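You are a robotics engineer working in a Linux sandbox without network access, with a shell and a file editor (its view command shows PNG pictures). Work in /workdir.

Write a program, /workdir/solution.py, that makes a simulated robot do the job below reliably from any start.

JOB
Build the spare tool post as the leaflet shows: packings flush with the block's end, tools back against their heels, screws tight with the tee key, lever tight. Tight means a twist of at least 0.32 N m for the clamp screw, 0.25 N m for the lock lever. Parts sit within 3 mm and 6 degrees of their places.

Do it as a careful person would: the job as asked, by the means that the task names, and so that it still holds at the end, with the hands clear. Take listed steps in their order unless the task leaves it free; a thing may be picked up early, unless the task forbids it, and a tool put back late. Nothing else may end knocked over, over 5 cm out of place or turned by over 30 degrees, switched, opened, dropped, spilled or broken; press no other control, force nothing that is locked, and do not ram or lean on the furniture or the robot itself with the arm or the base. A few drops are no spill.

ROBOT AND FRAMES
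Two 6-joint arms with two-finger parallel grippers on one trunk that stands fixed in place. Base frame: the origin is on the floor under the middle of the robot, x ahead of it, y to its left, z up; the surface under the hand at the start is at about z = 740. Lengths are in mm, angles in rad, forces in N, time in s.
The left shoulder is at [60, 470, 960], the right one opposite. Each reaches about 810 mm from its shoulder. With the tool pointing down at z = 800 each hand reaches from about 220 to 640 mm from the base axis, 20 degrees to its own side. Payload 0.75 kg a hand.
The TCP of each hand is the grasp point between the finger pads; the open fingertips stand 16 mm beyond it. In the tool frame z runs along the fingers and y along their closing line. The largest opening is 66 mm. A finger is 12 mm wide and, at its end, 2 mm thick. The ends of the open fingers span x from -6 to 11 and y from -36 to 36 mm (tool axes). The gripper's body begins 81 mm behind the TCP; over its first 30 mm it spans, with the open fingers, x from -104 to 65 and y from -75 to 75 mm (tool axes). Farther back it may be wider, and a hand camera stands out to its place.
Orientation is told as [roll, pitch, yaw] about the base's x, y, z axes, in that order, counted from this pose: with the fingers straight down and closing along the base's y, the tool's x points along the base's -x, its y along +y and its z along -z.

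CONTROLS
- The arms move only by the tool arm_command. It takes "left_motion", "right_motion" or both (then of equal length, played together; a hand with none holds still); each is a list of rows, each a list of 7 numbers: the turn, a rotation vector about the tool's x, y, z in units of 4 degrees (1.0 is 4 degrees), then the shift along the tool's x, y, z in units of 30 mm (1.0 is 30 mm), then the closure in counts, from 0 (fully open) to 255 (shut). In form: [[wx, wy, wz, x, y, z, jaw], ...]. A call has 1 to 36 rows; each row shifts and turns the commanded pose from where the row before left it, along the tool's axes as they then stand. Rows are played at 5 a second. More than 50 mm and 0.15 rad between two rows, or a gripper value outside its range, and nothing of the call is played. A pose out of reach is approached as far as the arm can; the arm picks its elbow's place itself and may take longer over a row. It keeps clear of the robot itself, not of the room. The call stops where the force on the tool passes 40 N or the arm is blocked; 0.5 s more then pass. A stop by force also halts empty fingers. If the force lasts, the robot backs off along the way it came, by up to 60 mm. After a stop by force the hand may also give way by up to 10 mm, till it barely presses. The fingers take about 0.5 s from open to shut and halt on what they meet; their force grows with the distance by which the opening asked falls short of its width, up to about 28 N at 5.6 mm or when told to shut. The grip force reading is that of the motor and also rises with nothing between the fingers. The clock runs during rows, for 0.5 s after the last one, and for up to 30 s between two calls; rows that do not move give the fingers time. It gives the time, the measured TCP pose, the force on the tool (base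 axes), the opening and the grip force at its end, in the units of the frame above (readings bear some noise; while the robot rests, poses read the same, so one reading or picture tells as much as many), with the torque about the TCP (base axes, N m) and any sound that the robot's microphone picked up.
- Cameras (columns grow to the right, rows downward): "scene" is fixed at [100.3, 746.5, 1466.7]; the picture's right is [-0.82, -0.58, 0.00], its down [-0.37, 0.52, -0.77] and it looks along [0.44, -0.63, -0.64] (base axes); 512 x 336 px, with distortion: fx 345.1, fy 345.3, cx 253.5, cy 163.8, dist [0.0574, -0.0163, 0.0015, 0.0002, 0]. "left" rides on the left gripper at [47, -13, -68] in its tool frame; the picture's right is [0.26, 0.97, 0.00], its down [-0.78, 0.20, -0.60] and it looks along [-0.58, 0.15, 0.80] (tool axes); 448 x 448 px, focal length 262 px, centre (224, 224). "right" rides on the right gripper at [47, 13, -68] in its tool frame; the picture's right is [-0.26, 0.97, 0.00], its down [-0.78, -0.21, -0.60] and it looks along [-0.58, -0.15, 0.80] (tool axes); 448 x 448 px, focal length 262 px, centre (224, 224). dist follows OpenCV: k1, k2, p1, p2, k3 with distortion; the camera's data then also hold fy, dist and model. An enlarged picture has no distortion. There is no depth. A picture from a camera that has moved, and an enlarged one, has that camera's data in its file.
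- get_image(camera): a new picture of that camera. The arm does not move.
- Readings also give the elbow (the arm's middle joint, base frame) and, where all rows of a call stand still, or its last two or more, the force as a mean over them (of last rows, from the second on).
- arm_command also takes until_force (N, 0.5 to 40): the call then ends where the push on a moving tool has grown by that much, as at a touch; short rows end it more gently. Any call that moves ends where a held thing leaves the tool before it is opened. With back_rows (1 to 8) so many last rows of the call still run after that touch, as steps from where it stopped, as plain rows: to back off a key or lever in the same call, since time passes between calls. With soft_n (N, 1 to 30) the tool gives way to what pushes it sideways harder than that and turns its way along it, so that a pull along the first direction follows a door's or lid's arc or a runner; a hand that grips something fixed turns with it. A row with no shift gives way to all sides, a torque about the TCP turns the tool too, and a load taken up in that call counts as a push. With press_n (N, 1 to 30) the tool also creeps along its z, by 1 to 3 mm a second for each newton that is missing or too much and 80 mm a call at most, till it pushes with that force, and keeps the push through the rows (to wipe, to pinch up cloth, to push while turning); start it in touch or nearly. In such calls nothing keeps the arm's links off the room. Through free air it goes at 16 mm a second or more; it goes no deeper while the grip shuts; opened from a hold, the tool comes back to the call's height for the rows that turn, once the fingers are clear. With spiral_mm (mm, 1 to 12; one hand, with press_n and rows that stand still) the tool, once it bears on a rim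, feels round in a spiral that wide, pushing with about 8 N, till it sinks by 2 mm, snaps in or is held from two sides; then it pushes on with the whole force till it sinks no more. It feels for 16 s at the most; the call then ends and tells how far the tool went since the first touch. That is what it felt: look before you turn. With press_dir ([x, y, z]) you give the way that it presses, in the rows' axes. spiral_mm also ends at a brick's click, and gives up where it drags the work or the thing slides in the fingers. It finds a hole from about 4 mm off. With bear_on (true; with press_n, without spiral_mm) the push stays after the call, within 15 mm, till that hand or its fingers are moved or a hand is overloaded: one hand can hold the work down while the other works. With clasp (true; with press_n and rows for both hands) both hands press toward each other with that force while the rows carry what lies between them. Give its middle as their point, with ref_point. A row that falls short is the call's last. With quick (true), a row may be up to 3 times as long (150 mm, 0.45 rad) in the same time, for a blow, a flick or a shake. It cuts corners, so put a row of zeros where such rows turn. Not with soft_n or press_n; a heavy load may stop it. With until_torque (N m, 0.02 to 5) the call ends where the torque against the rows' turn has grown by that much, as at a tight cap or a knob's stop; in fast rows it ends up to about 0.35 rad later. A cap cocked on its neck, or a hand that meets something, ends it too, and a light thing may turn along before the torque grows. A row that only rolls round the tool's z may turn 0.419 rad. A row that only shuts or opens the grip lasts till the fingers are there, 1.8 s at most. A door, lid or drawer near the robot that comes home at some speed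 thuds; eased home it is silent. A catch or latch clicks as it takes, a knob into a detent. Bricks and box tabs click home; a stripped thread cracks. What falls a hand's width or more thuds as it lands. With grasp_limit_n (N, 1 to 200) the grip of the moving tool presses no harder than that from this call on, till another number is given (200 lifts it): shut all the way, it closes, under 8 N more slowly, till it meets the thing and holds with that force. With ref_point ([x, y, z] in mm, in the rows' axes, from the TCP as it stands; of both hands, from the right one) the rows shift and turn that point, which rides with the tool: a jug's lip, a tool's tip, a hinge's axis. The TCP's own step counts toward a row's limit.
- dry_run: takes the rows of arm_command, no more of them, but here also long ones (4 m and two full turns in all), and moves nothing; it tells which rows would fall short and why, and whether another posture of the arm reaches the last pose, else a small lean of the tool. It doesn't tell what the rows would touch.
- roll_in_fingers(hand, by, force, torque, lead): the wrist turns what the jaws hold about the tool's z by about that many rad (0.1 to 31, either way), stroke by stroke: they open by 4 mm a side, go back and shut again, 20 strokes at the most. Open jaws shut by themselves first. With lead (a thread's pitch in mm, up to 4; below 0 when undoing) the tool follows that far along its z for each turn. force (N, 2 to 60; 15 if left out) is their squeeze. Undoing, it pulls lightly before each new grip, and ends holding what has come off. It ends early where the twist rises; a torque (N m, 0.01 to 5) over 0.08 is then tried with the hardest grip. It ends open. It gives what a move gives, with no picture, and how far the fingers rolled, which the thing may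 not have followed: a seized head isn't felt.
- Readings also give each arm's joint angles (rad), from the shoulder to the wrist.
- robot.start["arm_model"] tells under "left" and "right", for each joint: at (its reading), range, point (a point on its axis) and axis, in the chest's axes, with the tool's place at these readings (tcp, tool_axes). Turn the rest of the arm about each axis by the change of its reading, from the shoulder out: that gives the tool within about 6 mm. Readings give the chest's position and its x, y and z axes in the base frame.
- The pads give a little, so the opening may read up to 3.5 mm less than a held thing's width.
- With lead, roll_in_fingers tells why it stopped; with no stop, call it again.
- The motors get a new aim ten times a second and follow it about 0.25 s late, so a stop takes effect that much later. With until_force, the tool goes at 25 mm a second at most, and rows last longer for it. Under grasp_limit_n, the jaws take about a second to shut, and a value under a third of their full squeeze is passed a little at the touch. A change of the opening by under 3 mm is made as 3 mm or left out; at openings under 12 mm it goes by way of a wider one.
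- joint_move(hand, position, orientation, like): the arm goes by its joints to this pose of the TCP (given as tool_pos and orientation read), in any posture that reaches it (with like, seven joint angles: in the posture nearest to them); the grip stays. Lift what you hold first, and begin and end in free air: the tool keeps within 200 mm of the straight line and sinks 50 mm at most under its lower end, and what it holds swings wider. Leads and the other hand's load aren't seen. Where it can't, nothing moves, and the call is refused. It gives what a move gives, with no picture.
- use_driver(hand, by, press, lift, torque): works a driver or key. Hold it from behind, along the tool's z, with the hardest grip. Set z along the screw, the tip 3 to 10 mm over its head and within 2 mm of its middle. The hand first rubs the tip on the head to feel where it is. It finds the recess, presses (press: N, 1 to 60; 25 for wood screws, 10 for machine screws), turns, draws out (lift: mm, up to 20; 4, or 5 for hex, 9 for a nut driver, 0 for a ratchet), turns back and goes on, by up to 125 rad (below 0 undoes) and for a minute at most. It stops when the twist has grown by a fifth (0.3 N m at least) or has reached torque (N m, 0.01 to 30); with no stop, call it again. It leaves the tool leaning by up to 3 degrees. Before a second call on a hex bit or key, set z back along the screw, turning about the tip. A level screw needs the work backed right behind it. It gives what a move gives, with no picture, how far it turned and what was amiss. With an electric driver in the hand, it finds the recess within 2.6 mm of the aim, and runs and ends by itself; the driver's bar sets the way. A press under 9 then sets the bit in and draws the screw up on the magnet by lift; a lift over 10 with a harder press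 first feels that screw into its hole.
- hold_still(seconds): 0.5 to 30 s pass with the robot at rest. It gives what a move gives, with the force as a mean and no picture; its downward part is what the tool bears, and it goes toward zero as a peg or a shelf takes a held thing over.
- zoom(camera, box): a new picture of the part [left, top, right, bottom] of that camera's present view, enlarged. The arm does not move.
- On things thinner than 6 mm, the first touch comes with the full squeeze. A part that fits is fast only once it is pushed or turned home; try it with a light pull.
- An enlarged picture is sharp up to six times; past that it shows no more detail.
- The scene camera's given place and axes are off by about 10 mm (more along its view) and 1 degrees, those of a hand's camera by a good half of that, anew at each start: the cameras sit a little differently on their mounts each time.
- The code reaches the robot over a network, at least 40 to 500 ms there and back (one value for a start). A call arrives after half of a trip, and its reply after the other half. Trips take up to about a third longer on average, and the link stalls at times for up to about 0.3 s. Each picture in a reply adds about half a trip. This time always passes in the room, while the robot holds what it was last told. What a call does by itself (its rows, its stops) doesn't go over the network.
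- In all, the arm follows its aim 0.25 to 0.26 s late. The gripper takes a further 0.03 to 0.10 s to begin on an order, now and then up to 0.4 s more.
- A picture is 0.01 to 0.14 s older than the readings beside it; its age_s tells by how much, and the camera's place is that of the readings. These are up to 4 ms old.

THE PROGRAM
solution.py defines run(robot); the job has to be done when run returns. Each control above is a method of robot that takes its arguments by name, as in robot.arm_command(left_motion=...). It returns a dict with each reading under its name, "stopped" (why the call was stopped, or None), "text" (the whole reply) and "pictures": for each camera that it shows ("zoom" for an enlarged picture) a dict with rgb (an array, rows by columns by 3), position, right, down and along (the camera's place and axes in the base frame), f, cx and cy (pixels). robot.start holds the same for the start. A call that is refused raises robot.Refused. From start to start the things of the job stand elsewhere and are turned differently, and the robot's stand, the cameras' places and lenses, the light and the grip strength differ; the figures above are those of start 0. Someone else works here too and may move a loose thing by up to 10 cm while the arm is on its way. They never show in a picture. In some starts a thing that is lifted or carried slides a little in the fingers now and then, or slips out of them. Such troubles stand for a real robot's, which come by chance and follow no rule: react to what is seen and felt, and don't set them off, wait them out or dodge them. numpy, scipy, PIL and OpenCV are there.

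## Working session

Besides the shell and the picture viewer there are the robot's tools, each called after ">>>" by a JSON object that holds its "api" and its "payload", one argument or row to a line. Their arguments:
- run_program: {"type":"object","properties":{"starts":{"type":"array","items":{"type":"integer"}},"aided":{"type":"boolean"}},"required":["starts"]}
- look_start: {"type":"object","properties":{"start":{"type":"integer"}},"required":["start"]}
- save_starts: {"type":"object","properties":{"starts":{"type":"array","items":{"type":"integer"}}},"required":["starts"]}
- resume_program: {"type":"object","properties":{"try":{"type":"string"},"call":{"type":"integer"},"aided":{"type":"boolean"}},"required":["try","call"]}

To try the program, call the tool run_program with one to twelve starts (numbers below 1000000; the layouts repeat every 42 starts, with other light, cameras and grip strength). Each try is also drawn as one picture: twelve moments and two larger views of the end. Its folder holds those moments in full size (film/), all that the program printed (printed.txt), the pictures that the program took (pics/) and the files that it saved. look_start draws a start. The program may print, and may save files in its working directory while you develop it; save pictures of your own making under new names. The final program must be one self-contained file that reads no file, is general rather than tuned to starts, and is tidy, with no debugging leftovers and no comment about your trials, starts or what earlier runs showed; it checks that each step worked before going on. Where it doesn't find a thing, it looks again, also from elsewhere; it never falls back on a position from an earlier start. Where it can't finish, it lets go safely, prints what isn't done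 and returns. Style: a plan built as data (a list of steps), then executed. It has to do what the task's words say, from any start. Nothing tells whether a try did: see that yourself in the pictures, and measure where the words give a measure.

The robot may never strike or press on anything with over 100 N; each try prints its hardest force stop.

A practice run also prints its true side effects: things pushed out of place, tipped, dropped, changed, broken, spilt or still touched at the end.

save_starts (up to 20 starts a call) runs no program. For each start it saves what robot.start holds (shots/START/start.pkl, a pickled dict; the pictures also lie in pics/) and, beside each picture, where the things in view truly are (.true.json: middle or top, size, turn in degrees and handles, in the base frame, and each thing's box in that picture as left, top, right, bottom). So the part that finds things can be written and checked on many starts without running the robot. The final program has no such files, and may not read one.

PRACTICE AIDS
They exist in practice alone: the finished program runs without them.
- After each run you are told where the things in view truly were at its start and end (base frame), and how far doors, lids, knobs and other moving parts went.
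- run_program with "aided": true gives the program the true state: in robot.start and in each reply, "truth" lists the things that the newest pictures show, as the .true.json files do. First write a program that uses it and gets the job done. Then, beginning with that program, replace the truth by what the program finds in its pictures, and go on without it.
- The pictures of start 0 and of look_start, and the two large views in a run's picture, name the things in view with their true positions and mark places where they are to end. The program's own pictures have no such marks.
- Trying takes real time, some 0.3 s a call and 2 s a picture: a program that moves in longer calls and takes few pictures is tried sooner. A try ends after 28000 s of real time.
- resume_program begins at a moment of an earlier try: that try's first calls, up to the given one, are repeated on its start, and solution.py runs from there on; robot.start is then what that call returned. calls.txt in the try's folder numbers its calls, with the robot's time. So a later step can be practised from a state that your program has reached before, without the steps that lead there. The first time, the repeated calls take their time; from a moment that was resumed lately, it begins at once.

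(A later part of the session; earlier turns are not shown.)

```bash
cd /workdir && cat src/9_turn.py src/9_zplan.py src/dev.py
```

```text
# ---------------------------------------------------------------- screws

AJAR = 20


def start_thread(cell, kind, number, base, hole, lead_in, rub=0.0):
    """Stands a screw or the lever in the plain mouth of its thread, rubbing so wide, and gives it a part of a turn."""
    mouth, angles = base.pose @ at(*hole - lead_in * Z), np.arange(5) * 12 * DEG

    def by_its_head(part):
        stance = Stance(cell, part, mouth, [at(z=16), *swept(mouth, angles[1:3])], turns(36))
        stance.costs[..., stance.widths < 10] = np.inf
        return [stance]

    def over(height):
        return base.pose @ at(*hole + height * Z) @ turn

    def free(U):
        near = arm.leeway(U) > 0 and abs(arm.joints(U) - arm.q).max() < 1.5
        return near and room(gripper_shape(round(arm.width + SPARE)), U, cell.obstacles()) > 0.8

    arm, T = fetch(cell, locate(cell, kind), by_its_head)
    thing, turn, pressed = arm.held, pose(inv(base.pose) @ T), -lead_in - 2 - 2 * rub
    cell.travel(arm, over(16) @ inv(thing.in_hand))
    for _ in range(6):
        gauge(cell, arm, thing, base)
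        off = gap(over(3), thing.pose)
        say('   over', off[:3] / DEG, off[3:])
        bring(cell, arm, over(3))
        if length(off[3:5]) > 2.5 or length(off[:3]) > 3 * DEG:
            continue
        for height in (-2, -lead_in - 1):
            arm.glide(over(height) @ inv(thing.in_hand), step=2, free=False)
            arm.settle(over(height) @ inv(thing.in_hand), thing.in_hand[:3, 3], 0.8, 1.6, tries=2, free=False)
        if rub:
            arm.glide(*[at(*aside) @ over(pressed) @ inv(thing.in_hand) for aside in (*rub * circle(8), 0 * X)], free=False)
        gauge(cell, arm, thing, base)
        say('   in', G(thing.pose, over(0)))
        if apply(inv(over(0)), thing.pose[:3, 3])[2] < -0.75 * lead_in:
            way = [over(pressed) @ rz(-angle) @ inv(thing.in_hand) for angle in angles]
            if can_bring(cell, arm, over(pressed)):
                arm.glide(way[0], *itertools.takewhile(free, way[1:]), free=False)
            thing.mounted, cell.fitted[kind, number] = True, thing
            let_go(arm, 20)
            thing.pose = pose(levelled(thing.pose), over(-lead_in)[:3, 3])
            gauge(cell, arm, thing, base)
            say('   started', G(thing.pose, over(0)), tr(kind, thing.middle, 40))
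            return
        bring(cell, arm, over(5))
    raise Trouble(f'the {kind} does not go onto its thread')


def plan_strokes(cell, screw, head, sinking):
    """The arm, the tool pose at the start of the best stroke of the wrist round a head, and that stroke's angle."""
    rolls, points, best = np.arange(-160, 161, 10) * DEG, cell.obstacles(screw), (0, None)
    points = points[(length(points - head) < 190) & (points[:, 2] > head[2] - 22)]
    for tilt, arm, swing in itertools.product(np.arange(5, 46, 5) * DEG, cell.arms, np.arange(-60, 61, 20) * DEG):
        T, worth = at(*head) @ tool_axes(arm.azimuth(head) + swing, tilt) @ at(z=-12.5), 1 - tilt / 2
        if 0.1 * worth < best[0] or arm.leeway(T) < 0.05 or arm.joints(T)[2] < 0.85:
            continue
        rolled = T @ np.array([rz(roll) for roll in rolls])
        fine = (arm.leeway(rolled) > 0.05) & (abs(rolled[:, 2, 1]) < 0.58)
        for z in (-sinking, 0):
            fine[fine] = [room(gripper_shape(AJAR), at(z=z) @ U, points) > 2.8 for U in rolled[fine]]
        turned = np.unwrap(heading(rolled[:, :3, 1].T))
        for first, span in itertools.product(range(len(rolls)), range(2, 15)):
            gain = (turned[first] - turned[min(first + span, len(rolls) - 1)]) / (span + 12) * worth
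            if gain > best[0] and first + span < len(rolls) and fine[first:first + span + 1].all():
                best = gain, (arm, rolled[first], rolls[span] - rolls[0])
    if best[1] is None:
        raise Trouble('no hand can turn the screw')
    return best[1]


def twirl(cell, screw, head, sinking, more):
    """Turns a head with strokes of the wrist while it sinks by so much, and on for some more mm of thread."""
    arm, T, span = plan_strokes(cell, screw, head, sinking)
    say('   strokes', arm.side, round(180 - lean(T) / DEG), round(span / DEG), arm.joints(T))
    cell.travel(arm, T @ rz(span / 2) @ at(z=-40), AJAR)
    arm.glide(T @ rz(span / 2) @ at(z=-8), step=8)
    arm.settle(T @ rz(span / 2), 12.5 * Z, 0.7, 1.0)
    arm.roll(-span / 2)
    arm.send()
    for sunk in np.arange(0, sinking + more, 0.75 * span * PITCH / (2 * np.pi)):
        start = at(z=-min(sunk, sinking)) @ T
        arm.settle(start, 12.5 * Z, 0.9, 1.0, tries=2)
        for opening, angle in ((0, span), (AJAR, -span)):
            arm.set_jaw(opening)
            arm.queue(arm.command)
            arm.roll(angle)
        try:
            arm.send(grasp_limit_n=8)
        except Slip:
            arm.grip(AJAR)
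            arm.glide(start)
    arm.glide(arm.pose @ at(z=-40), free=False)
    return arm


def run_down(cell, screw, hole):
    """Turns a screw with the fingers until it stands on the tool."""
    block, last = cell.block, False
    for _ in range(10):
        left = apply(inv(block.pose), screw.pose[:3, 3])[2] - hole[2] + SCREW_TRAVEL
        say('   ran', round(left, 2), tr('screw', screw.middle), parts())
        if last and left < 0.45:
            return
        last = left < 2
        sinking = max(left, 0) if last else 0.58 * left
        head = apply(block.pose, hole + (27 - SCREW_TRAVEL + max(left, 0)) * Z)
        arm = twirl(cell, screw, head, sinking, 0.6 * last)
        gauge(cell, arm, screw, block, [screw.pose @ at(z=-sinking * k) for k in (0.5, 1)])
    raise Trouble('the screw does not run down')


# ---------------------------------------------------------------- the key

SOCKET = Shape().line(*3.53 * circle(6), 3.53 * X)
HEAD_TOP = (30 - SCREW_TRAVEL) * Z
SEARCH = np.concatenate([[0 * X], circle(6), 1.7 * circle(12)[1::2], 2 * circle(6), 2.8 * circle(18)])
SCREW_TWIST, PRIED, BACKLASH = 0.9, 2.0, 12 * DEG


def find_socket(cell, number):
    """Notes how the hexagon in a screw's head is turned in the block, by a look from above."""
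    block, hole = cell.block, SCREW_HOLES[number]
    top = apply(block.pose, hole + HEAD_TOP)
    for arm in cell.arms:
        if arm.held:
            cell.travel(arm, cell.home(arm))
    arm, earlier = cell.nearest_arm(top), []
    for swing in (0, 0.6, -0.6, 0.3, -0.3):
        if cell.look_from_above(arm, top, 170, swing):
            view = cell.view(arm, np.concatenate([apply(block.pose, block.shape.corners), [top]]), 1.0)
            view.target = top
            anchor(cell, [view], cell.slide)
            if remeasure(cell, [view], block):
                anchor(cell, [view], block)
            view.blockers = view.hands + [(cell.slide.shape, cell.slide.pose)]
            starts = [view.slid(SOCKET, block.pose @ at(*hole + HEAD_TOP) @ rz(a * DEG), 12) for a in range(0, 60, 5)]
            fit = max((refine(SOCKET, T, belief((0.1, 0.1, 5), 0.5), [view], (5, 3, 2, 1.3, 1)) for T in starts),
                      key=lambda f: f.score)
            say('   socket', round(fit.score, 2), fit.points, P(inv(block.pose) @ fit.pose), ktr(top))
            yaw = heading((inv(block.pose) @ fit.pose)[:3, 0])
            if fit.score > 0.55 and fit.points >= 9:
                if fit.score > 0.77 or any(abs(wrap(yaw - other, 60 * DEG)) < 6 * DEG for other in earlier):
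                    cell.sockets[number] = yaw
                    return
                earlier.append(yaw)
    raise Trouble('the socket of the screw is not seen')


def swing(arm, place, G):
    """The widest range of yaws through which an arm can turn the upright key with the grasp G."""
    T = at(*place) @ np.array(turns(72) * 2) @ G
    q = inverse(arm.side, T)
    fine = (arm.leeway(T) > 0.02) & (abs(q - np.roll(q, 1, 0)).max(1) < 0.5)
    runs = np.array(list(itertools.accumulate(fine, lambda n, f: (n + 1) * f, initial=0)))
    return (runs.argmax() - np.array([runs.max(), 1])) * 5 * DEG


def key_in_hand(cell, costs):
    """Gets the key into a hand, and passes it on until it is held well, by the costs for each arm and grasp."""
    if arm := next((arm for arm in cell.arms if arm.held), None):
        firsts = np.full(costs.shape, np.inf)
        firsts[cell.arms.index(arm), arm.grasp] = 0
        _, passes = plan_relay(cell, arm.held, firsts, costs)
    else:
        key = locate(cell, 'key')
        cell.key_yaw = heading(key.pose[:3, 0]) if cell.key_yaw is None else cell.key_yaw
        start = Stance(cell, key, key.pose, symmetries=turns(1))
        first, passes = plan_relay(cell, key, start.verified(), costs)
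        arm = take(cell, start, *first)
    for T, g in passes:
        say('   pass', arm.side, P(T), grasps('key')[1][g], P(grasps('key')[0][g]))
        arm = hand_over(cell, arm, T, g)
    return arm


def turning_costs(cell):
    """Costs for the arms and the grasps on the key's bar, by how far they turn it over all the screws."""
    (G, widths, _), heads = grasps('key'), apply(cell.slide.pose, np.add(SCREW_HOLES, HEAD_TOP + 3 * Z))
    spans = np.zeros((2, len(G)))
    for (a, arm), g in itertools.product(enumerate(cell.arms), np.flatnonzero(widths == 14)):
        spans[a, g] = min(np.ptp(swing(arm, head, G[g])) for head in heads)
    say('   spans', spans.max(1) / DEG)
    return np.where(spans >= min(spans.max(), 84 * DEG), 30 / np.clip(spans, 0.1, 2.0), np.inf)


def sink(cell, arm, aim, offsets, wiggle, depth):
    """Tries the key's tip in a hole at aim() and all round it; returns the pose from which it sank by so much."""
    for offset in offsets:
        T, grasp = at(*offset) @ aim(), inv(arm.held.in_hand)
        bring(cell, arm, at(z=2.5) @ T, sideways=0.4)
        say('   over', gap(arm.pose @ arm.held.in_hand, T)[3:])
        way, push = [T @ grasp], (depth + 4.2) * arm.yielding(arm.held.in_hand[:3, 3])
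        for U in (T @ rz(turn * DEG) for turn in wiggle):
            if arm.leeway(U @ grasp) > -0.04:
                arm.glide(*way, nudge(U, push) @ grasp, step=1.5, free=False)
                say('   peck', offset, G(arm.pose @ arm.held.in_hand, T))
                if (arm.pose @ arm.held.in_hand)[2, 3] < T[2, 3] - depth:
                    return U
                way = []
        draw_out(arm, T @ rz(-6 * DEG), 12 * DEG)


def draw_out(arm, T, easing):
    """Lifts the key out of a socket at T, turning it back so that it comes free."""
    for low, high in ((0, easing), (easing + 6 * DEG, 0), (-6 * DEG, easing)):
        way = [at(z=z) @ T @ rz(turn) for z, turn in ((-3, low), (3, (low + high) / 2), (10, high), (10, easing / 2))]
        arm.glide(*[U @ inv(arm.held.in_hand) for U in way], step=3, turn=0.05, free=False)
        arm.check_hold()
        if (arm.pose @ arm.held.in_hand)[2, 3] > T[2, 3] + 5:
            return
        say('   stuck', G(arm.pose @ arm.held.in_hand, T))
    raise Trouble('the key sticks in the socket')


def wrench(arm, T, span):
    """Turns the key on from T in small steps, until its twist pries the fingers; tells how far it has come to that."""
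    slack, angle, effort = arm.opening, 0.0, 0.0
    while angle < span and effort < 1:
        angle = min(span, angle + (2 if effort > 0.45 else 6) * DEG)
        arm.glide(T @ rz(-angle) @ inv(arm.held.in_hand), free=False)
        effort = max((arm.opening - slack) / PRIED, arm.reply[arm.side + '_ft_torque'][2] / SCREW_TWIST)
        say('      wrench', round(angle / DEG), *FT(arm), arm.opening)
    return effort


def tighten(cell, number):
    """Turns a screw with the key, which is set in anew after each stroke, until the twist is there."""
    block, head = cell.block, SCREW_HOLES[number] + HEAD_TOP

    def aim():
        gauge(cell, arm, key, block)
        say('   ', G(key.pose, block.pose @ place), ktr(key.pose[:3, 3]))
        return block.pose @ place

    def yaw_of(T):
        return heading((inv(block.pose) @ T)[:3, 0])

    for _ in range(8):
        if number not in cell.sockets:
            find_socket(cell, number)
        arm = key_in_hand(cell, turning_costs(cell))
        key = arm.held
        low, high = swing(arm, apply(block.pose, head), inv(key.in_hand)) - heading(block.pose[:3, 0])
        if high - low < 67 * DEG and length(gap(inv(key.in_hand), grasps('key')[0][arm.grasp])[:3]) > 2.5 * DEG:
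            stow_key(cell)
            continue
        high = min(high, (low + high) / 2 + 55 * DEG)
        place = at(*head) @ rz(high - (high - cell.sockets.pop(number)) % (60 * DEG))
        cell.travel(arm, at(z=10) @ block.pose @ place @ inv(key.in_hand))
        T = sink(cell, arm, aim, 1.2 * SEARCH[:13], (0, 7, -7, 15), 2.8)
        if T is None:
            continue
        span = wrap(yaw_of(T) - low - np.pi / 2) + np.pi / 2
        cell.make_room(arm, [arm.joints(T @ rz(-a) @ inv(key.in_hand)) for a in np.linspace(0, span, 8)])
        effort = wrench(arm, at(z=-7) @ T, span)
        say('   stroke', round(span / DEG), round((high - low) / DEG), round(effort, 2))
        eased = T @ rz(heading((inv(T) @ arm.pose @ key.in_hand)[:3, 0]) + 8 * DEG * min(effort, 1))
        draw_out(arm, eased, BACKLASH)
        if effort >= (1 if high - low > 84 * DEG else 0.58):
            return
        if effort > 0.3:
            cell.sockets[number] = yaw_of(eased) + BACKLASH
    raise Trouble('the screw does not get tight')


def look_past_key(cell, arm, stand, home):
    """Measures the key's block with the camera of the hand that holds the key, from near the key's place."""
    key, points = arm.held, cell.obstacles()
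    rim = apply(stand.pose, stand.shape.edges(300 * Z, 8)[0])
    shifts = [at(*far * way + up * Z) for far in (40, 70, 100) for way in circle(12) for up in (45, 80, 130)]
    worth = [(arm.sight(T, rim) - length(shift[:3, 3]) / 500, T) for shift in shifts
             if arm.leeway(T := shift @ home @ inv(key.in_hand)) > 0.03 and arm.clearance(T, arm.opening, points) > 9]
    cell.travel(arm, max(worth, key=lambda option: option[0])[1])
    view = cell.view(arm)
    find_in_hand(arm, [cell.aimed(view, key)])
    guess = cell.aimed(view, stand).slid(stand.shape, stand.pose, 20, level=True)
    if not remeasure(cell, [view], stand, [guess]):
        raise Trouble('the block of the key is not where it was')
    say('   stand', max(w for w, _ in worth), P(stand.pose), P(guess), P(arm.held.pose), ktr())


def stow_key(cell):
    """Stands the key in its block, turned as it was."""
    stand = locate(cell, 'key block')
    key = next((arm.held for arm in cell.arms if arm.held), None) or locate(cell, 'key')

    def home():
        return at(*apply(stand.pose, 6 * Z)) @ rz(cell.key_yaw)

    def mouth():
        with contextlib.suppress(Unreachable):
            gauge(cell, arm, key, stand)
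        say('   ', G(key.pose, at(z=28) @ home()), ktr())
        return at(z=28) @ home()

    arm = key_in_hand(cell, Stance(cell, key, home(), [at(z=15), at(z=45)], turns(1)).verified())
    key = arm.held
    look_past_key(cell, arm, stand, home())
< truncated lines 305-392 >
...l, arm, lever, lever.pose, g)
    T, slack = lever.pose, arm.opening
    cell.make_room(arm, [arm.joints(motion @ arm.pose) for motion in stances[span].way])
    while angle < span and effort < 1:
        angle += 4 if effort > 0.3 else 8
        goal = T @ rz(-angle * DEG) @ inv(lever.in_hand)
        arm.glide(goal, free=False)
        lag, felt = length(gap(goal, arm.pose)[3:5]), arm.twist_about(T[:3, 3])
        effort = max((arm.opening - slack) / LEVER_PRIED, lag / LEVER_LAG, min(felt / LEVER_TWIST, lag / 3.5))
        say('      pull', angle, round(effort, 2), round(felt, 2), G(goal, arm.pose), *FT(arm), arm.opening)
    let_go(arm)
    lever.pose = T @ rz(-angle * DEG)
    gauge(cell, arm, lever, cell.slide, [lever.pose @ rz(back * DEG) for back in range(10, angle + 10, 10)])
    say('   pulled', P(inv(cell.slide.pose) @ lever.pose), tr('lever', lever.middle, 60))
    return effort >= 1


# ---------------------------------------------------------------- the steps of the job

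def calibrate(cell):
    cell.sightings.clear()
    for arm in cell.arms:
        cell.find_fingers(arm)
        cell.travel(arm, cell.home(arm))
    for arm in cell.arms:
        cell.calibrate(arm)


def bring_within_reach(cell):
    """Moves the parts that the finished post would shield from both hands."""
    block = cell.slide.pose @ at(z=8)
    post = [Thing('block', block), Thing('collar', block @ at(z=42))]
    post += [Thing(kind, block @ place @ on) for place in PACKING_PLACES
             for kind, on in (('packing', at()), ('tool', ON_PACKING))]
    for thing in cell.standing():
        if thing.kind in PINCHES and thing.kind != 'key' and length(thing.middle - cell.slide.middle) < 260:
            everything, cell.things = cell.things, [t for t in cell.things if t.kind not in PINCHES] + post
            stances = (Stance(cell, thing, thing.pose, skew=skew * DEG) for skew in (0, 28, -28, 56, -56))
            shielded = not any(stance.is_possible() for stance in stances)
            cell.things = everything
            if shielded and cell.inspect(thing):
                move_aside(cell, thing)


def put_on_stud(cell, kind, base, height, hovers):
    seat, thing = cell.slide.pose @ at(z=height), locate(cell, kind)
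    for _ in range(3):
        thing.pose = thing.pose @ max(SYMMETRIES[kind], key=lambda turn: np.trace((thing.pose @ turn)[:3, :3]))
        if length(gap(thing.pose, seat) * [0, 0, 25, 1, 1, 1]) < 4:
            thing.mounted = True
            return
        thing = thread_on(cell, thing, cell.all(base)[0], seat, hovers)
    raise Trouble(f'the {kind} is not on its seat')


def put_in_slot(cell, kind, slot):
    if kind == 'tool' and ('tool', slot) not in cell.fitted:
        put_in_slot(cell, 'packing', slot)
    if (kind, slot) not in cell.fitted:
        slide_in(cell, kind, slot, *ENTRIES[kind, slot])
    set_right(cell, slot, 1.1)


def put_in_screw(cell, number):
    hole = SCREW_HOLES[number]
    if ('screw', number) in cell.fitted:
        depths = np.linspace(LEAD_IN, SCREW_TRAVEL, 5)
        examine(cell, cell.fitted['screw', number], cell.block, [cell.block.pose @ at(*hole - d * Z) for d in depths])
    else:
        start_thread(cell, 'screw', number, cell.block, hole, LEAD_IN)
    run_down(cell, cell.fitted['screw', number], hole)


def put_on_lever(cell):
    if ('lever', 0) in cell.fitted:
        heights = np.linspace(STUD_TOP - LEVER_LEAD_IN, LEVER_SEAT, 3)
        guesses = [cell.slide.pose @ at(z=height) @ turn for height in heights for turn in turns(18)]
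        examine(cell, cell.fitted['lever', 0], cell.slide, guesses)
    else:
        start_thread(cell, 'lever', 0, cell.slide, STUD_TOP * Z, LEVER_LEAD_IN, rub=1.3)
    run_lever_down(cell, cell.fitted['lever', 0])


def tighten_lever(cell):
    put_on_lever(cell)
    if not any(pull_lever(cell, cell.fitted['lever', 0]) for _ in range(12)):
        raise Trouble('the lever does not get tight')


def clear_hands(cell):
    for arm in cell.arms:
        cell.travel(arm, cell.home(arm))


ENTRIES = {('packing', 0): (0, 0, 4), ('packing', 1): (17, 17, 3), ('tool', 0): (2.8, -0.4, 2.3), ('tool', 1): (2.8, 0, 2.3)}
PLAN = [
    ('calibrate the arms on the slide', calibrate),
    ('find the parts', Cell.survey),
    ('bring the parts within reach', bring_within_reach),
    ('put the sleeve on', put_on_stud, 'sleeve', 'slide', 0, [STUD_TOP + 3]),
    ('put the ring on', put_on_stud, 'ring', 'sleeve', 0, [STUD_TOP + 4, 51]),
    ('put the block on', put_on_stud, 'block', 'sleeve', 8, [96, 44]),
    *[(f'put {kind} {slot + 1} in', put_in_slot, kind, slot) for kind, slot in ENTRIES],
    *[(f'run screw {number + 1} down', put_in_screw, number) for number in range(4)],
    *[(f'check slot {slot + 1}', set_right, slot, 1.6) for slot in (0, 1)],
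    *[(f'look at the socket of screw {number + 1}', find_socket, number) for number in range(4)],
    *[(f'tighten screw {number + 1}', tighten, number) for number in range(4)],
    ('put the key back', stow_key),
    ('square the block', square_block),
    ('put the collar on', put_on_stud, 'collar', 'slide', 50.3, [STUD_TOP - 47]),
    ('put the washer on', put_on_stud, 'washer', 'slide', 78.6, [STUD_TOP - 75]),
    ('run the lever down', put_on_lever),
    ('tighten the lever', tighten_lever),
    ('take the hands away', clear_hands),
]
ATTEMPTS = 6


def back_out(cell, arm):
    """Frees a hand, and what it holds, from whatever they are close to."""
    arm.rows = []
    if not arm.held:
        arm.grip(arm.opening + 6 * (arm.jaw > 250 and arm.opening > 2))
    if arm.clearance(arm.pose, arm.opening, cell.obstacles()) < 8:
        way_out = at(z=LOOK) @ arm.pose if arm.way_out is None else arm.way_out
        arm.glide(way_out if arm.held else arm.pose @ at(z=-LOOK), step=6, free=False)


def lay_down(cell, arm):
    """Lays the held thing on the table: as it is meant to rest if the grasp allows that, else as it is held."""
    thing, points = arm.held, cell.obstacles()
    as_held = resting(thing.kind, pose(arm.pose @ thing.in_hand))
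    for places in ([T @ turn for T in resting_poses(cell, thing) for turn in SYMMETRIES.get(thing.kind, turns(1))],
                   [at(*spot) @ turn @ as_held for spot in free_spots(cell, thing) for turn in turns(12)]):
        tools = np.array(places) @ inv(thing.in_hand)
        costs = strain(arm, [tools, at(z=30) @ tools])
        for T in tools[costs.argsort()[:min(100, (costs < np.inf).sum())]]:
            if room(gripper_shape(round(arm.width + SPARE)), T, points) > 0.5:
                cell.travel(arm, at(z=30) @ T)
                arm.glide(T, step=6, free=False)
                return let_go(arm)
    raise Trouble(f'there is no place to lay the {thing.kind} down')


def recover(cell, keep_key):
    """Brings both arms back to where any step can begin."""
    for arm in cell.arms:
        if arm.held and arm.held.mounted or arm.held and arm.held is arm.twin.held:
            let_go(arm)
        back_out(cell, arm)
    for arm in cell.arms:
        if arm.held and arm.held.kind != 'key':
            lay_down(cell, arm)
        elif arm.held and not keep_key:
            stow_key(cell)
    for arm in cell.arms:
        if not arm.held:
            cell.travel(arm, cell.home(arm))


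def attempt(action, *arguments):
    """Tells whether an action went through; prints the reason if not."""
    try:
        action(*arguments)
        return True
    except Exception as trouble:
        print(f'{trouble}')
        say('   TROUBLE', traceback.format_exc())
        return False


def release(cell):
    for arm in cell.arms:
        if arm.held:
            arm.rows = []
            let_go(arm)


def execute(cell, plan):
    for number, (name, action, *arguments) in enumerate(plan):
        say('#####', name)
        for tries_left in reversed(range(ATTEMPTS)):
            if attempt(action, cell, *arguments):
                break
            if not any(attempt(recover, cell, tries_left > 0) for _ in range(3)):
                attempt(release, cell)
                attempt(recover, cell, False)
        else:
            print('Not done:', '; '.join(step[0] for step in plan[number:]))
            return
        keep(cell, PLAN.index(plan[number]))
    print('The tool post is built.')


def run(robot):
    execute(Cell(robot), PLAN)

import pickle,time,sys,os,traceback
np.set_printoptions(precision=2,suppress=True,linewidth=200)
class Dev: pass
D=Dev();D.views=[];D.tag='';D.calls=0;D.truth={};D.moves=[];D.t0=time.time();D.clock=0
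D.cap=1e9
class Cap(BaseException): pass
class Spy:
    Refused=None
    def __init__(s,r): s.r=r;s.start=r.start;s.Refused=r.Refused
    def __getattr__(s,n):
        f=getattr(s.r,n)
        def g(**k):
            D.calls+=1;r=f(**k);D.last=r;D.clock=r.get('clock',D.clock)
            if D.clock>D.cap: raise Cap()
            if r.get('stopped'): say('   !!',n,r['stopped'])
            if 'sound' in r.get('text','').lower() or 'heard' in r.get('text','').lower(): say('   SOUND',[l for l in r['text'].split('\n') if 'sound' in l.lower() or 'heard' in l.lower()])
            return r
        return g
def spool(b):
    with open('views.bin','ab') as f: k=f.tell();f.write(b.tobytes())
    return k,len(b)
_view=Arm.view
def _v(self,*a,**k):
    v=_view(self,*a,**k);v.log=dict(at=spool(cv2.imencode('.png',v.rgb)[1]),f=v.f,c=v.centre+.5,camera=v.camera.copy(),tag=D.tag,call=D.calls,side=self.side,q=self.q.copy(),pose=self.pose,opening=self.opening,truth=D.last.get('truth'),fits=[],lens=self.lens.copy());D.views.append(v.log);return v
Arm.view=_v
_refine=refine
def kind_of(sh): return next((k for k,v in SHAPES.items() if v is sh),None)
def refine(shape,start,prior,views,*a,**k):
    f=_refine(shape,start,prior,views,*a,**k)
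    for v in views:
        if hasattr(v,'log'): v.log['fits'].append((kind_of(shape),f.pose,f.score,f.points,start,v.camera.copy()))
    return f
def P(T): return f"[{T[0,3]:.1f} {T[1,3]:.1f} {T[2,3]:.1f} | "+' '.join(f'{a:.1f}' for a in Rotation.from_matrix(T[:3,:3]).as_euler('xyz',degrees=True))+']'
def G(A,B): g=gap(A,B);return f"(rot {g[:3]/DEG} mm {g[3:]})"
D.out=None
def say(*a):
    if D.out is None: D.out=open('log.txt','w')
    print(f'{D.calls:4d} {D.clock:5.0f}s',*a,file=D.out,flush=True)
def dump():
    pickle.dump(D.views,open('log.pkl','wb'));pickle.dump(D.moves,open('moves.pkl','wb'));say('real',round(time.time()-D.t0),'cpu',round(time.process_time()))
def state_of(c):
    T=c.things;ix=lambda t:None if t is None else T.index(t)
    return dict(things=[dict(t.__dict__) for t in T],arms=[{**{k:v for k,v in a.__dict__.items() if k not in('robot','reply','held','twin')},'held':ix(a.held)} for a in c.arms],extra={k:v for k,v in c.__dict__.items() if k not in('robot','arms','slide','things','sightings','watch','fitted')},fitted={k:ix(v) for k,v in c.fitted.items()})
def keep(c,name):
    pickle.dump(dict(state_of(c),call=D.calls),open(f'state_{name}.pkl','wb'));say('== kept',name)
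def restore(robot,s):
    c=Cell.__new__(Cell);c.robot=robot;c.things=[Thing(**t) for t in s['things']];c.slide=c.things[0];c.sightings=[];c.arms=[];c.__dict__.update(s['extra']);c.fitted={k:c.things[v] for k,v in s.get("fitted",{}).items()};c.__dict__.setdefault("sockets",{});c.__dict__.setdefault("fallen",set())
    if getattr(c,'margins',None) is None and getattr(c,'table',None) is not None:
        h=ConvexHull(c.table[:,:2]).equations;c.margins=30-(c.table[:,:2]@h[:,:2].T+h[:,2]).max(1)
    for a in s['arms']:
        A=Arm.__new__(Arm);A.jolted=False;A.way_out=None;A.__dict__.update(a);A.robot=robot;A.fallen=c.fallen;A.rows=[];A.held=None if a['held'] is None else c.things[a['held']];c.arms.append(A)
    c.arms[0].twin,c.arms[1].twin=c.arms[::-1]
    D.calls=s['call'];return c
def run(robot):
    robot=Spy(robot)
    try: experiment(robot)
    except Exception: say(traceback.format_exc())
    except Cap: say('CAP',traceback.format_exc());print('capped')
    dump()

_follow=Arm.follow
def _f(self,path,*a,**k):
    q0=self.q.copy();lead=self.lead.copy();band=self.band.copy()
    try: _follow(self,path,*a,**k)
    finally: D.moves.append(dict(side=self.side,tag=D.tag,call=D.calls,q0=q0,path=np.array(path),q=self.q.copy(),lead=lead,band=band,cmd=inverse(self.side,self.command),W=np.r_[self.reply[self.side+'_ft_torque'],self.reply[self.side+'_contact_force']]))
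Arm.follow=_f

def traced(name,info=None):
    f=globals()[name]
    def g(*a,**k):
        old=D.tag;D.tag=name
        try: r=f(*a,**k)
        finally: D.tag=old
        if info: say(' ',name,info(r,*a))
        return r
    globals()[name]=g
traced('take',lambda a,c,s,i,g:f"{s.thing.kind} {a.side} skew {s.skew/DEG:.0f} moved {G(s.thing.pose,s.choice(i,g))} opening {a.opening} of {a.width} tilt {180-lean(a.pose)/DEG:.0f} score {D.views[-1]['fits'][-1][2]:.2f}")
traced('set_down',lambda r,c,a,T:P(T));traced('gauge',lambda r,c,a,t,*b:[[(f[0],round(f[2],2),f[3]) for f in v['fits']] for v in D.views[-2:]])
_insp=Cell.inspect
def _i(s,t):
    old=D.tag;D.tag='inspect';p=t.pose;r=_insp(s,t);D.tag=old;say('  inspect',t.kind,r,P(t.pose),G(t.pose,p));return r
Cell.inspect=_i
def resume(robot,run,name):
    s=pickle.load(open(f'/workdir/runs/{run}/state_{name}.pkl','rb'))
    old='fitted' in s['things'][0]
    if old: s['things'][0]['mounted']=s['things'][0].pop('fitted')
    c=restore(robot,s)
    if old:
        c.things+=[Thing(k,T) for k,T in pickle.load(open(f'/workdir/tmp/found{run.split("start")[1]}.pkl','rb'))]
        c.table=c.slide.pose[:3,3]+np.array([(x,y,-53.6) for x in range(-200,300,12) for y in range(-590,550,12)])
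    for a in c.arms: a.reply=robot.start
    return c
def shots(c,arm,pt,r,tag):
    D.tag=tag
    return [c.view(a,pt+r*np.r_[np.eye(3),-np.eye(3)],1.0) for a in (arm,arm.twin)]
def tr(name,near,r=14):
    T=[t for v in D.views[-2:] for t in (v['truth'] or []) if name in t['name'] and length(np.subtract(t['centre'][:2],near[:2]))<r and t['centre'][2]>795]
    return (T[-1]['centre'],T[-1]['yaw'],T[-1]['tilt']) if T else None
def FT(a): return a.reply[a.side+'_contact_force'],a.reply[a.side+'_ft_torque']
def ktr(near=None):
    T=[t for t in D.views[-1]['truth'] or [] if 'tee key' in t['name'] or ('clamp' in t['name'] and t['centre'][2]>800 and (near is None or length(np.subtract(t['centre'][:2],near[:2]))<8)) or 'slotted' in t['name']]
    return ' '.join(f"{t['name'][-5:]}{[int(v) for v in t['centre']]}y{t['yaw']:.0f}t{t['tilt']}" for t in T)
def parts():
    T=D.views[-1]['truth'] or [];b=[t for t in T if 'tool block' in t['name']]
    if not b: return None
    b=b[0];B=at(*b['centre'])@rz((wrap((b['yaw']-90)*DEG,np.pi)));row=[]
    for n in ('packing','lathe tool'):
        for t in sorted([t for t in T if n in t['name'] and 'rest' not in t['name'] and length(np.subtract(t['centre'],b['centre']))<45],key=lambda t:-t['centre'][1]):
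            row.append(apply(inv(B),t['centre'])[:2].round(1).tolist())
    return b['yaw'],b['tilt'],row
```

```bash
cd /workdir && sed -n 300,406p src/9_turn.py; cat exp/r.py
```

```text
        return at(z=28) @ home()

    arm = key_in_hand(cell, Stance(cell, key, home(), [at(z=15), at(z=45)], turns(1)).verified())
    key = arm.held
    look_past_key(cell, arm, stand, home())
    cell.travel(arm, at(z=38) @ home() @ inv(key.in_hand))
    T = sink(cell, arm, mouth, 1.7 * SEARCH, (0, 6, 0), 6.5)
    if T is None:
        raise Trouble('the key does not go into its block')
    arm.glide(at(z=-28) @ T @ inv(key.in_hand), step=4, free=False)
    say('   down', G(arm.pose @ arm.held.in_hand, home()))
    if (arm.pose @ key.in_hand)[2, 3] > home()[2, 3] + 10:
        raise Trouble('the key does not go down in its block')
    let_go(arm)
    if not cell.inspect(key) or length(key.middle - apply(home(), key.shape.middle)) > 18:
        raise Trouble('the key does not stand in its block')


def square_block(cell):
    """Turns the block, which the key has swung against its pin, back to the middle of its play."""
    block = cell.block
    examine(cell, cell.fitted['tool', 0], block)
    for tries_left in reversed(range(4)):
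        before, yaw = block.pose, heading((inv(cell.slide.pose) @ block.pose)[:3, 0])
        say('   yaw', yaw / DEG, parts())
        if abs(yaw) < (2 if tries_left else 5) * DEG:
            return
        arm = shift(cell, block, *swept(block.pose, [1.2 * yaw]))
        block.pose = before
        cell.move(block, before @ rz(-yaw))
        gauge(cell, arm, block, cell.slide, [before])
    raise Trouble('the block does not stand square')


# ---------------------------------------------------------------- the lever

LEVER_PITCH, LEVER_LEAD_IN, LEVER_SEAT = 1.5, 4.0, 83.6
LEVER_TWIST, LEVER_PRIED, LEVER_LAG = 0.85, 3.0, 16.0


def crank(cell, lever, count):
    """Pushes the handle round with the shut fingers, for so many turns at most; tells whether it has resisted."""
    here = inv(cell.slide.pose) @ lever.pose
    first, height = heading(here[:3, 0]) + 55 * DEG, here[2, 3]

    def pin(axes, angle):
        sunk = max(LEVER_SEAT, height - LEVER_PITCH * angle / (2 * np.pi))
        return at(*apply(cell.slide.pose @ rz(first - angle), (48, 0, sunk + 34.5))) @ axes @ at(-2, 0, 2)

    azimuths = {arm: arm.azimuth(cell.slide.pose[:3, 3]) for arm in cell.arms}
    options = [(arm, tool_axes(azimuths[arm], tilt * DEG), tilt) for arm in cell.arms for tilt in range(5, 60, 5)]
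    cost, arm, axes = min(((strain(arm, [pin(axes, a) for a in np.arange(12) * 30 * DEG]) + tilt / 12, arm, axes)
                           for arm, axes, tilt in options), key=lambda option: option[0])
    if cost == np.inf:
        raise Trouble('no hand can push the lever round')
    cell.travel(arm, pin(axes, 0) @ at(z=-45), 0)
    angles = np.arange(0, 2 * np.pi * count + 55 * DEG, 9 * DEG)
    cell.make_room(arm, [arm.joints(pin(axes, a)) for a in angles[:40:2]])
    arm.glide(pin(axes, 0), step=8)
    quick = 1 + 2 * max(0, int(20 * (height - LEVER_SEAT - 1.3) / LEVER_PITCH))
    for way in [angles[:quick:2], *angles[quick:, None]]:
        arm.follow([arm.joints(pin(axes, a)) for a in way], free=False)
        lag = gap(pin(axes, way[-1]), arm.pose)[3:]
        say('      crank', round(way[-1] / DEG), lag)
        if resisted := length(lag) > 12 or length(lag) * length(arm.reply[arm.side + '_contact_force'][:2]) > 70:
            break
    arm.glide(arm.pose @ at(z=-50), free=False)
    sunk = max(LEVER_SEAT, height - LEVER_PITCH * way[-1] / (2 * np.pi))
    lever.pose = cell.slide.pose @ at(z=sunk) @ rz(first - way[-1])
    gauge(cell, arm, lever, cell.slide, [lever.pose @ turn for turn in turns(18)] + [lever.pose @ at(z=height - sunk)])
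    say('   cranked', P(inv(cell.slide.pose) @ lever.pose), tr('lever', lever.middle, 60))
    return resisted


def run_lever_down(cell, lever):
    resisted = False
    for _ in range(6):
        left = apply(inv(cell.slide.pose), lever.pose[:3, 3])[2] - LEVER_SEAT
        if left < (1.6 if resisted else 0.7):
            return
        resisted = crank(cell, lever, (left + 0.4) / LEVER_PITCH)
    raise Trouble('the lever does not run down')


def pull_lever(cell, lever):
    """Takes the handle and pulls it round; tells whether it has resisted so that it pries the fingers or holds the arm."""
    by_handle = np.where((grasps('lever')[0] @ at(*TIP))[:, 0, 3] > 38, 0, np.inf)
    stances = {span: Stance(cell, lever, lever.pose, swept(lever.pose, np.linspace(0, span * DEG, 5)))
               for span in (96, 72, 48, 24)}
    span = min(stances, key=lambda span: (stances[span].costs + by_handle).min() + 400 / span)
    a, g = stances[span].best(by_handle)
    arm, angle, effort = cell.arms[a], 0, 0.0
    close_on(cell, arm, lever, lever.pose, g)
    T, slack = lever.pose, arm.opening
    cell.make_room(arm, [arm.joints(motion @ arm.pose) for motion in stances[span].way])
    while angle < span and effort < 1:
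        angle += 4 if effort > 0.3 else 8
        goal = T @ rz(-angle * DEG) @ inv(lever.in_hand)
        arm.glide(goal, free=False)
        lag, felt = length(gap(goal, arm.pose)[3:5]), arm.twist_about(T[:3, 3])
        effort = max((arm.opening - slack) / LEVER_PRIED, lag / LEVER_LAG, min(felt / LEVER_TWIST, lag / 3.5))
        say('      pull', angle, round(effort, 2), round(felt, 2), G(goal, arm.pose), *FT(arm), arm.opening)
    let_go(arm)
    lever.pose = T @ rz(-angle * DEG)
    gauge(cell, arm, lever, cell.slide, [lever.pose @ rz(back * DEG) for back in range(10, angle + 10, 10)])
    say('   pulled', P(inv(cell.slide.pose) @ lever.pose), tr('lever', lever.middle, 60))
    return effort >= 1
def experiment(robot):
    c=resume(robot,RUN,STATE)
    k=next(i for i,s in enumerate(PLAN) if s[0]==FROM)
    for a in c.arms:
        p=a.pose;t=D.clock;a.wake(a.pose);say('resync',G(a.pose,p),D.clock-t,a.lead*1000)
    execute(c,PLAN[k:])
```

```bash
cd /workdir && cat src/5_arm.py
```

```text
# ---------------------------------------------------------------- the arms

SIDES = {'left': -1, 'right': 1}
RANGES = np.array([[-3.0, 3.0], [-1.7, 1.21], [0.64, 2.9], [-2.9, 2.9], [0.2, 2.1], [-2.95, 2.95]])
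STOPS = np.array([[-3.03, 3.03], [-1.8, 1.21], [0.61, 3.08], [-3.03, 3.03], [0.1, 2.18], [-3.03, 3.03]])
READING_OFFSETS = np.array([0, -1.4, 0.9, 0, -0.2, 0]) / 1000
DROOP = np.array([0, 54, 16, 40, 40, 0]) / 1e6
YIELD = np.array([0, 6, 2, 16, 16, 16]) / 1e6
FRICTION = np.array([2, 10.5, 6.5, 3, 4, 2.5]) / 1000
TRUNK_FRONT, TRUNK_TOP = 182, 843
ARM_WEIGHT, LIFTING_MOMENT = 9.0, 7330.0
UPPER_ARM, CROOK = np.hypot(60, 300), np.arctan2(60, 300)


def shoulder(side):
    return np.array([60, -470 * SIDES[side], 960.0])


def links(side, q):
    s = SIDES[side]
    steps = [at(*shoulder(side)) @ rz(s * q[0]), ry(q[1]), at(60, 0, 300) @ ry(q[2]),
             at(z=300) @ rz(s * q[3]), ry(q[4]), rz(s * q[5]) @ at(z=200)]
    return np.array(list(itertools.accumulate(steps, np.matmul)))


def forward(side, q):
    return links(side, q)[-1]


def jacobian(side, q, point=(0, 0, 0)):
    """How the tool turns, and a point of the tool frame moves, with each joint."""
    L = links(side, q)
    axes = np.where(np.array([1, 0, 0, 1, 0, 1])[:, None], SIDES[side] * L[:, :3, 2], L[:, :3, 1])
    return np.concatenate([axes.T, np.cross(axes, apply(L[-1], point) - L[:, :3, 3]).T])


def elbow_angle(side, T):
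    """The elbow's angle at one tool pose or many; a pose that is too far gives a straight elbow."""
    reach = length(T[..., :3, 3] - 200 * T[..., :3, 2] - shoulder(side))
    return CROOK + np.arccos(np.clip((reach ** 2 - UPPER_ARM ** 2 - 300 ** 2) / (600 * UPPER_ARM), -1, 1))


def inverse(side, T):
    """The joint angles of one tool pose or many."""
    s, wrist = SIDES[side], (T[..., :3, 3] - 200 * T[..., :3, 2] - shoulder(side)).T
    bend = elbow_angle(side, T) - CROOK
    lift = np.arctan2(np.hypot(*wrist[:2]), wrist[2]) - np.arctan2(300 * np.sin(bend), UPPER_ARM + 300 * np.cos(bend))
    forearm = Rotation.from_euler('ZY', np.transpose([heading(wrist), lift + bend]))
    x, y, z = (forearm.inv().as_matrix() @ T[..., :3, :3]).T
    return np.transpose([s * heading(wrist), lift - CROOK, bend + CROOK, s * heading(z),
                         np.arccos(np.clip(z[2], -1, 1)), s * np.arctan2(y[2], -x[2])])


def trunk_gap(T):
    """The gap between the gripper, at one pose or many, and the robot's trunk."""
    poses, skin = T.reshape(-1, 4, 4), gripper_shape(OPEN).skin[0][::12]
    gaps, near = np.full(len(poses), 100.0), poses[:, 0, 3] - 200 * poses[:, 0, 2].clip(0) < TRUNK_FRONT + 170
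    x, z = (poses[near, k, :3] @ skin.T + poses[near, k, 3:] for k in (0, 2))
    gaps[near] = np.maximum(x - TRUNK_FRONT, z - TRUNK_TOP).min(1)
    return gaps.reshape(T.shape[:-2])


def leverage(side, q):
    """The lever of the hand's weight about each joint."""
    return jacobian(side, q, (0, 0, -100))[5]


def camera_pose(picture):
    axes = np.stack([picture['right'], picture['down'], picture['along']], 1)
    return pose(Rotation.from_matrix(axes).as_matrix(), picture['position'])


class Arm:
    """One arm.  It leads each joint's command by that joint's droop and friction."""

    def __init__(self, robot, side, fallen):
        self.robot, self.side, self.fallen, self.twin = robot, side, fallen, None
        self.errors = np.zeros(14)
        self.lead, self.band = np.zeros(6), np.zeros(6)
        self.jaw, self.held, self.grasp, self.width = 0.0, None, None, 0.0
        self.command, self.rows, self.goal, self.directions = None, [], None, None
        self.jolted, self.way_out = False, None
        self.read(robot.start)
        self.lens = inv(forward(side, self.q)) @ camera_pose(robot.start['pictures'][side])

    def read(self, reply):
        side, self.reply = self.side, reply
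        told = pose(Rotation.from_euler('xyz', reply[side + '_orientation']).as_matrix() @ ry(np.pi)[:3, :3],
                    reply[side + '_tool_pos'])
        q = np.delete(reply[side + '_joint angles'], 2) + READING_OFFSETS
        J, trust = jacobian(side, q), belief(0.06, 0.12)
        self.q = q + np.linalg.solve(J.T @ trust @ J + np.eye(6) / 0.0007 ** 2, J.T @ trust @ gap(told, forward(side, q)))
        self.opening = reply[side + '_opening']

    def true_pose(self, q, errors=None):
        """Where the fingers truly are at these readings: joint offsets, sag, and the fingers' seat."""
        e = self.errors if errors is None else errors
        sag = np.array([0, e[6], e[7], 0, 0, 0]) * leverage(self.side, q) / 500
        return forward(self.side, q + e[:6] + sag) @ twist(e[8:])

    @property
    def pose(self):
        return self.true_pose(self.q)

    def joints(self, T):
        """The readings at which the fingers truly are at T."""
        q = inverse(self.side, T @ inv(twist(self.errors[8:]))) - self.errors[:6]
        return q - np.array([0, *self.errors[6:8], 0, 0, 0]) * leverage(self.side, q) / 500

    def leeway(self, T):
        """How far the joints are from the ends of their ranges, and from the trunk, at one tool pose or many."""
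        q = inverse(self.side, T) - self.errors[:6]
        return np.minimum(np.minimum(q - RANGES[:, 0], RANGES[:, 1] - q).min(-1), trunk_gap(T) / 400)

    def clearance(self, T, opening, points):
        """The gap that the hand and its load leave to the table and to the points, with the tool at T."""
        load = room(self.held.shape, T @ self.held.in_hand, points) if self.held else np.inf
        return min(load, room(gripper_shape(round(opening)), T, points))

    def azimuth(self, point):
        return heading(np.subtract(point[:2], shoulder(self.side)[:2]))

    def balls(self, q):
        """Balls that cover the forearm and the hand: their centres and radii."""
        L = links(self.side, q)
        forearm = np.c_[np.linspace(L[2, :3, 3], L[3, :3, 3], 6), np.full(6, 50)]
        return np.concatenate([forearm, np.c_[apply(L[-1], HAND_BALLS[:, :3]), HAND_BALLS[:, 3]]])

    def aim(self, q, directions):
        """The commanded pose that holds the joints at q while they turn in these directions."""
        droop = DROOP * leverage(self.side, q)
        if self.held:
            centre = apply(self.held.in_hand, self.held.shape.middle)
            droop += YIELD * WEIGHTS.get(self.held.kind, 0.5) * jacobian(self.side, q, centre)[5]
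        friction = FRICTION + 0.42 * abs(droop) + self.band
        return forward(self.side, np.clip(q + droop + self.lead + directions * friction, *STOPS.T))

    def queue(self, *poses):
        """Adds the rows that lead to these commanded poses."""
        for T in poses:
            for piece in between(self.command, T, 48, 0.145):
                d = gap(inv(self.command) @ piece, np.eye(4))
                self.rows.append([*d[:3] / (4 * DEG), *d[3:] / 30, self.jaw])
                self.command = piece

    def trace(self, path):
        """Adds the rows that run through these joint readings."""
        path = np.array([self.goal if self.rows else self.q, *path])
        if abs(np.diff(path, axis=0)).max() > 1.0:
            raise Trouble(f'the {self.side} wrist would have to swing round')
        pieces = [np.linspace(a, b, int(abs(b - a).max() / 0.2) + 2)[1:] for a, b in zip(path, path[1:])]
        path = np.concatenate([path[:1], *pieces])
        directions = np.clip(np.diff(path, axis=0) / 0.0004, -1, 1)
        self.queue(*[self.aim(q, d) for q, d in zip(path, [directions[0], *directions])])
        self.goal, self.directions = path[-1], directions[-1]

    def send(self, **options):
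        """Plays the rows."""
        rows, self.rows = self.rows, []
        for k in range(0, len(rows), 36):
            self.read(self.robot.arm_command(**{self.side + '_motion': rows[k:k + 36]}, **options))
            self.twin.read(self.reply)
            if why := self.reply['stopped'] or 'out of reach' in self.reply['text'] and 'a pose is out of reach':
                self.command, self.jolted = forward(self.side, self.q), True
                self.resync()
                raise (Slip if 'left the tool' in why else Stop)(f'the {self.side} arm was stopped: {why}')

    def follow(self, path, free=True):
        """Runs through joint readings and rests in the middle of the friction's band, where nothing creeps."""
        for _ in range(3):
            self.trace(path)
            self.queue(self.command, self.command, self.aim(self.goal, 0))
            try:
                self.send()
                break
            except Slip:
                self.check_hold()
                path = path[length(path - self.q).argmin():]
        if free and abs(self.goal - self.q).max() > 0.06:
            self.jolted = True
            raise Trouble(f'the {self.side} arm does not get where it is sent')
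        if free:
            short = np.clip(self.goal - self.q, -0.012, 0.012)
            self.lead = np.clip(self.lead + 0.25 * short * abs(self.directions), -0.02, 0.02)
            self.band = np.clip(self.band + 0.06 * short * self.directions, -0.003, 0.004)

    def arrive(self, path):
        """Follows a path through free air to a pose that the hand can come back to."""
        self.way_out = None
        self.follow(path)
        if abs(self.lead).max() > 0.008:
            self.resync()
        self.way_out = self.pose

    def line(self, *poses, step=15.0, turn=0.1):
        """Joint readings on straight lines through true poses, from where the rows end."""
        first = self.true_pose(self.goal) if self.rows else self.pose
        return [self.joints(T) for A, B in zip([first, *poses], poses) for T in between(A, B, step, turn)]

    def glide(self, *poses, step=15.0, turn=0.1, free=True):
        self.follow(self.line(*poses, step=step, turn=turn), free)

    def yielding(self, point):
        """The step of the command that presses a point of the tool 1 mm straight down on what bears it."""
        J = jacobian(self.side, self.q, point)
        step = J @ (YIELD * J[5])
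        return -step / step[5]

    def twist_about(self, point):
        """The twist on the tool, in N m, about the vertical through a point."""
        force, torque = (self.reply[self.side + name] for name in ('_contact_force', '_ft_torque'))
        return torque[2] + np.cross(self.pose[:3, 3] - point, force)[2] / 1000

    def check_hold(self):
        if self.held and not -4.5 < self.opening - self.width < 4:
            lost, self.held = self.held, None
            self.fallen.add(lost.kind)
            raise Slip(f'the {lost.kind} is not in the fingers')

    def roll(self, angle):
        """Adds rows that turn only the last joint."""
        n = int(abs(angle) / 0.36) + 1
        self.rows += [[0, 0, angle / n / (4 * DEG), 0, 0, 0, self.jaw] for _ in range(n + 1)]
        self.rows[-1][2], self.command = 0, self.command @ rz(angle)

    def settle(self, T, point=TIP, sideways=0.6, height=1.0, tries=5, free=True):
        """Small corrections, with as few of the large joints as will do, until a tool point is in place."""
        learned = self.lead, self.band
        for _ in range(tries):
            error = gap(T @ at(*point), self.pose @ at(*point))
            if length(error[3:5]) < sideways and abs(error[5]) < height and length(error[:3]) < 0.8 * DEG:
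                break
            J, trust = jacobian(self.side, self.q, point), belief(0.4, (sideways / 2, sideways / 2, height / 2))
            choices = []
            for moving in itertools.product((0, 1), repeat=3):
                K = J * [*moving, 1, 1, 1]
                step = np.linalg.solve(K.T @ trust @ K + np.eye(6) / 0.02 ** 2, K.T @ trust @ error)
                left = error - K @ step
                choices.append((left @ trust @ left + 3 * sum(moving), step))
            self.follow([self.q + min(choices, key=lambda c: c[0])[1]], free)
        if length(gap(T @ at(*point), self.pose @ at(*point))[3:]) > 3.5:
            self.lead, self.band = learned

    def set_jaw(self, opening):
        """Takes effect with the next move."""
        self.jaw = float(np.clip(255 * (1 - opening / OPEN), 0, 255))

    def grip(self, opening, **options):
        self.set_jaw(opening)
        self.queue(self.command, self.command)
        self.send(**options)

    def wake(self, T):
        """Sets the commanded pose anew, by a move of the joints."""
        q = self.joints(T)
        command = self.aim(q - self.lead, 0)
        angles = Rotation.from_matrix((command @ ry(np.pi))[:3, :3]).as_euler('xyz')
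        self.read(self.robot.joint_move(hand=self.side, position=command[:3, 3], orientation=angles,
                                        like=np.insert(q, 2, 0)))
        self.command, self.lead, self.jolted = command, np.zeros(6), False

    def resync(self):
        """Makes the commanded pose known again; its reckoning is lost at a stop, and drifts with many rows."""
        with contextlib.suppress(self.robot.Refused):
            self.wake(self.pose)

    def looking(self, point, distance, azimuth, tilt, roll=0.0, pixel=(0, -0.3)):
        """The tool pose that shows a point in the part of the picture that the fingers leave free."""
        camera = tool_axes(azimuth, tilt, roll) @ self.lens
        return pose(camera, point - distance * unit(camera[:3, :3] @ [*pixel, 1])) @ inv(self.lens)

    def sight(self, T, points):
        """The share of the points that the camera shows past the fingers and their load, with the tool at T."""
        eye, points = self.lens[:3, 3], apply(inv(T), points)
        x, y, z = apply(inv(self.lens), points).T
        seen = (np.maximum(abs(x), abs(y)) < 0.8 * z) & ~finger_shape(round(self.opening)).hides(eye, points)
        return (seen & ~self.held.shape.hides(*(apply(inv(self.held.in_hand), p) for p in (eye, points)))).mean()

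    def view(self, points=None, margin=1.25):
        """A new picture, enlarged round the points if there are any."""
        box = None
        if points is not None:
            P = apply(inv(self.pose @ self.lens), points)
            u = np.clip(224 + 262.3 * P[:, :2] / np.maximum(P[:, 2:], 10), 0, 448)
            size = int(np.clip(margin * np.ptp(u, axis=0).max() + 8, 76, 448))
            corner = np.clip((u.min(0) + u.max(0) - size) / 2, 0, 448 - size).astype(int).tolist()
            box = corner + [c + size for c in corner] if size < 400 else None
        reply = self.robot.zoom(camera=self.side, box=box) if box else self.robot.get_image(camera=self.side)
        picture = reply['pictures']['zoom' if box else self.side]
        view = View(picture, self.pose @ self.lens, [(finger_shape(round(self.opening)), self.pose)])
        view.arm, view.q = self, self.q.copy()
        return view
```

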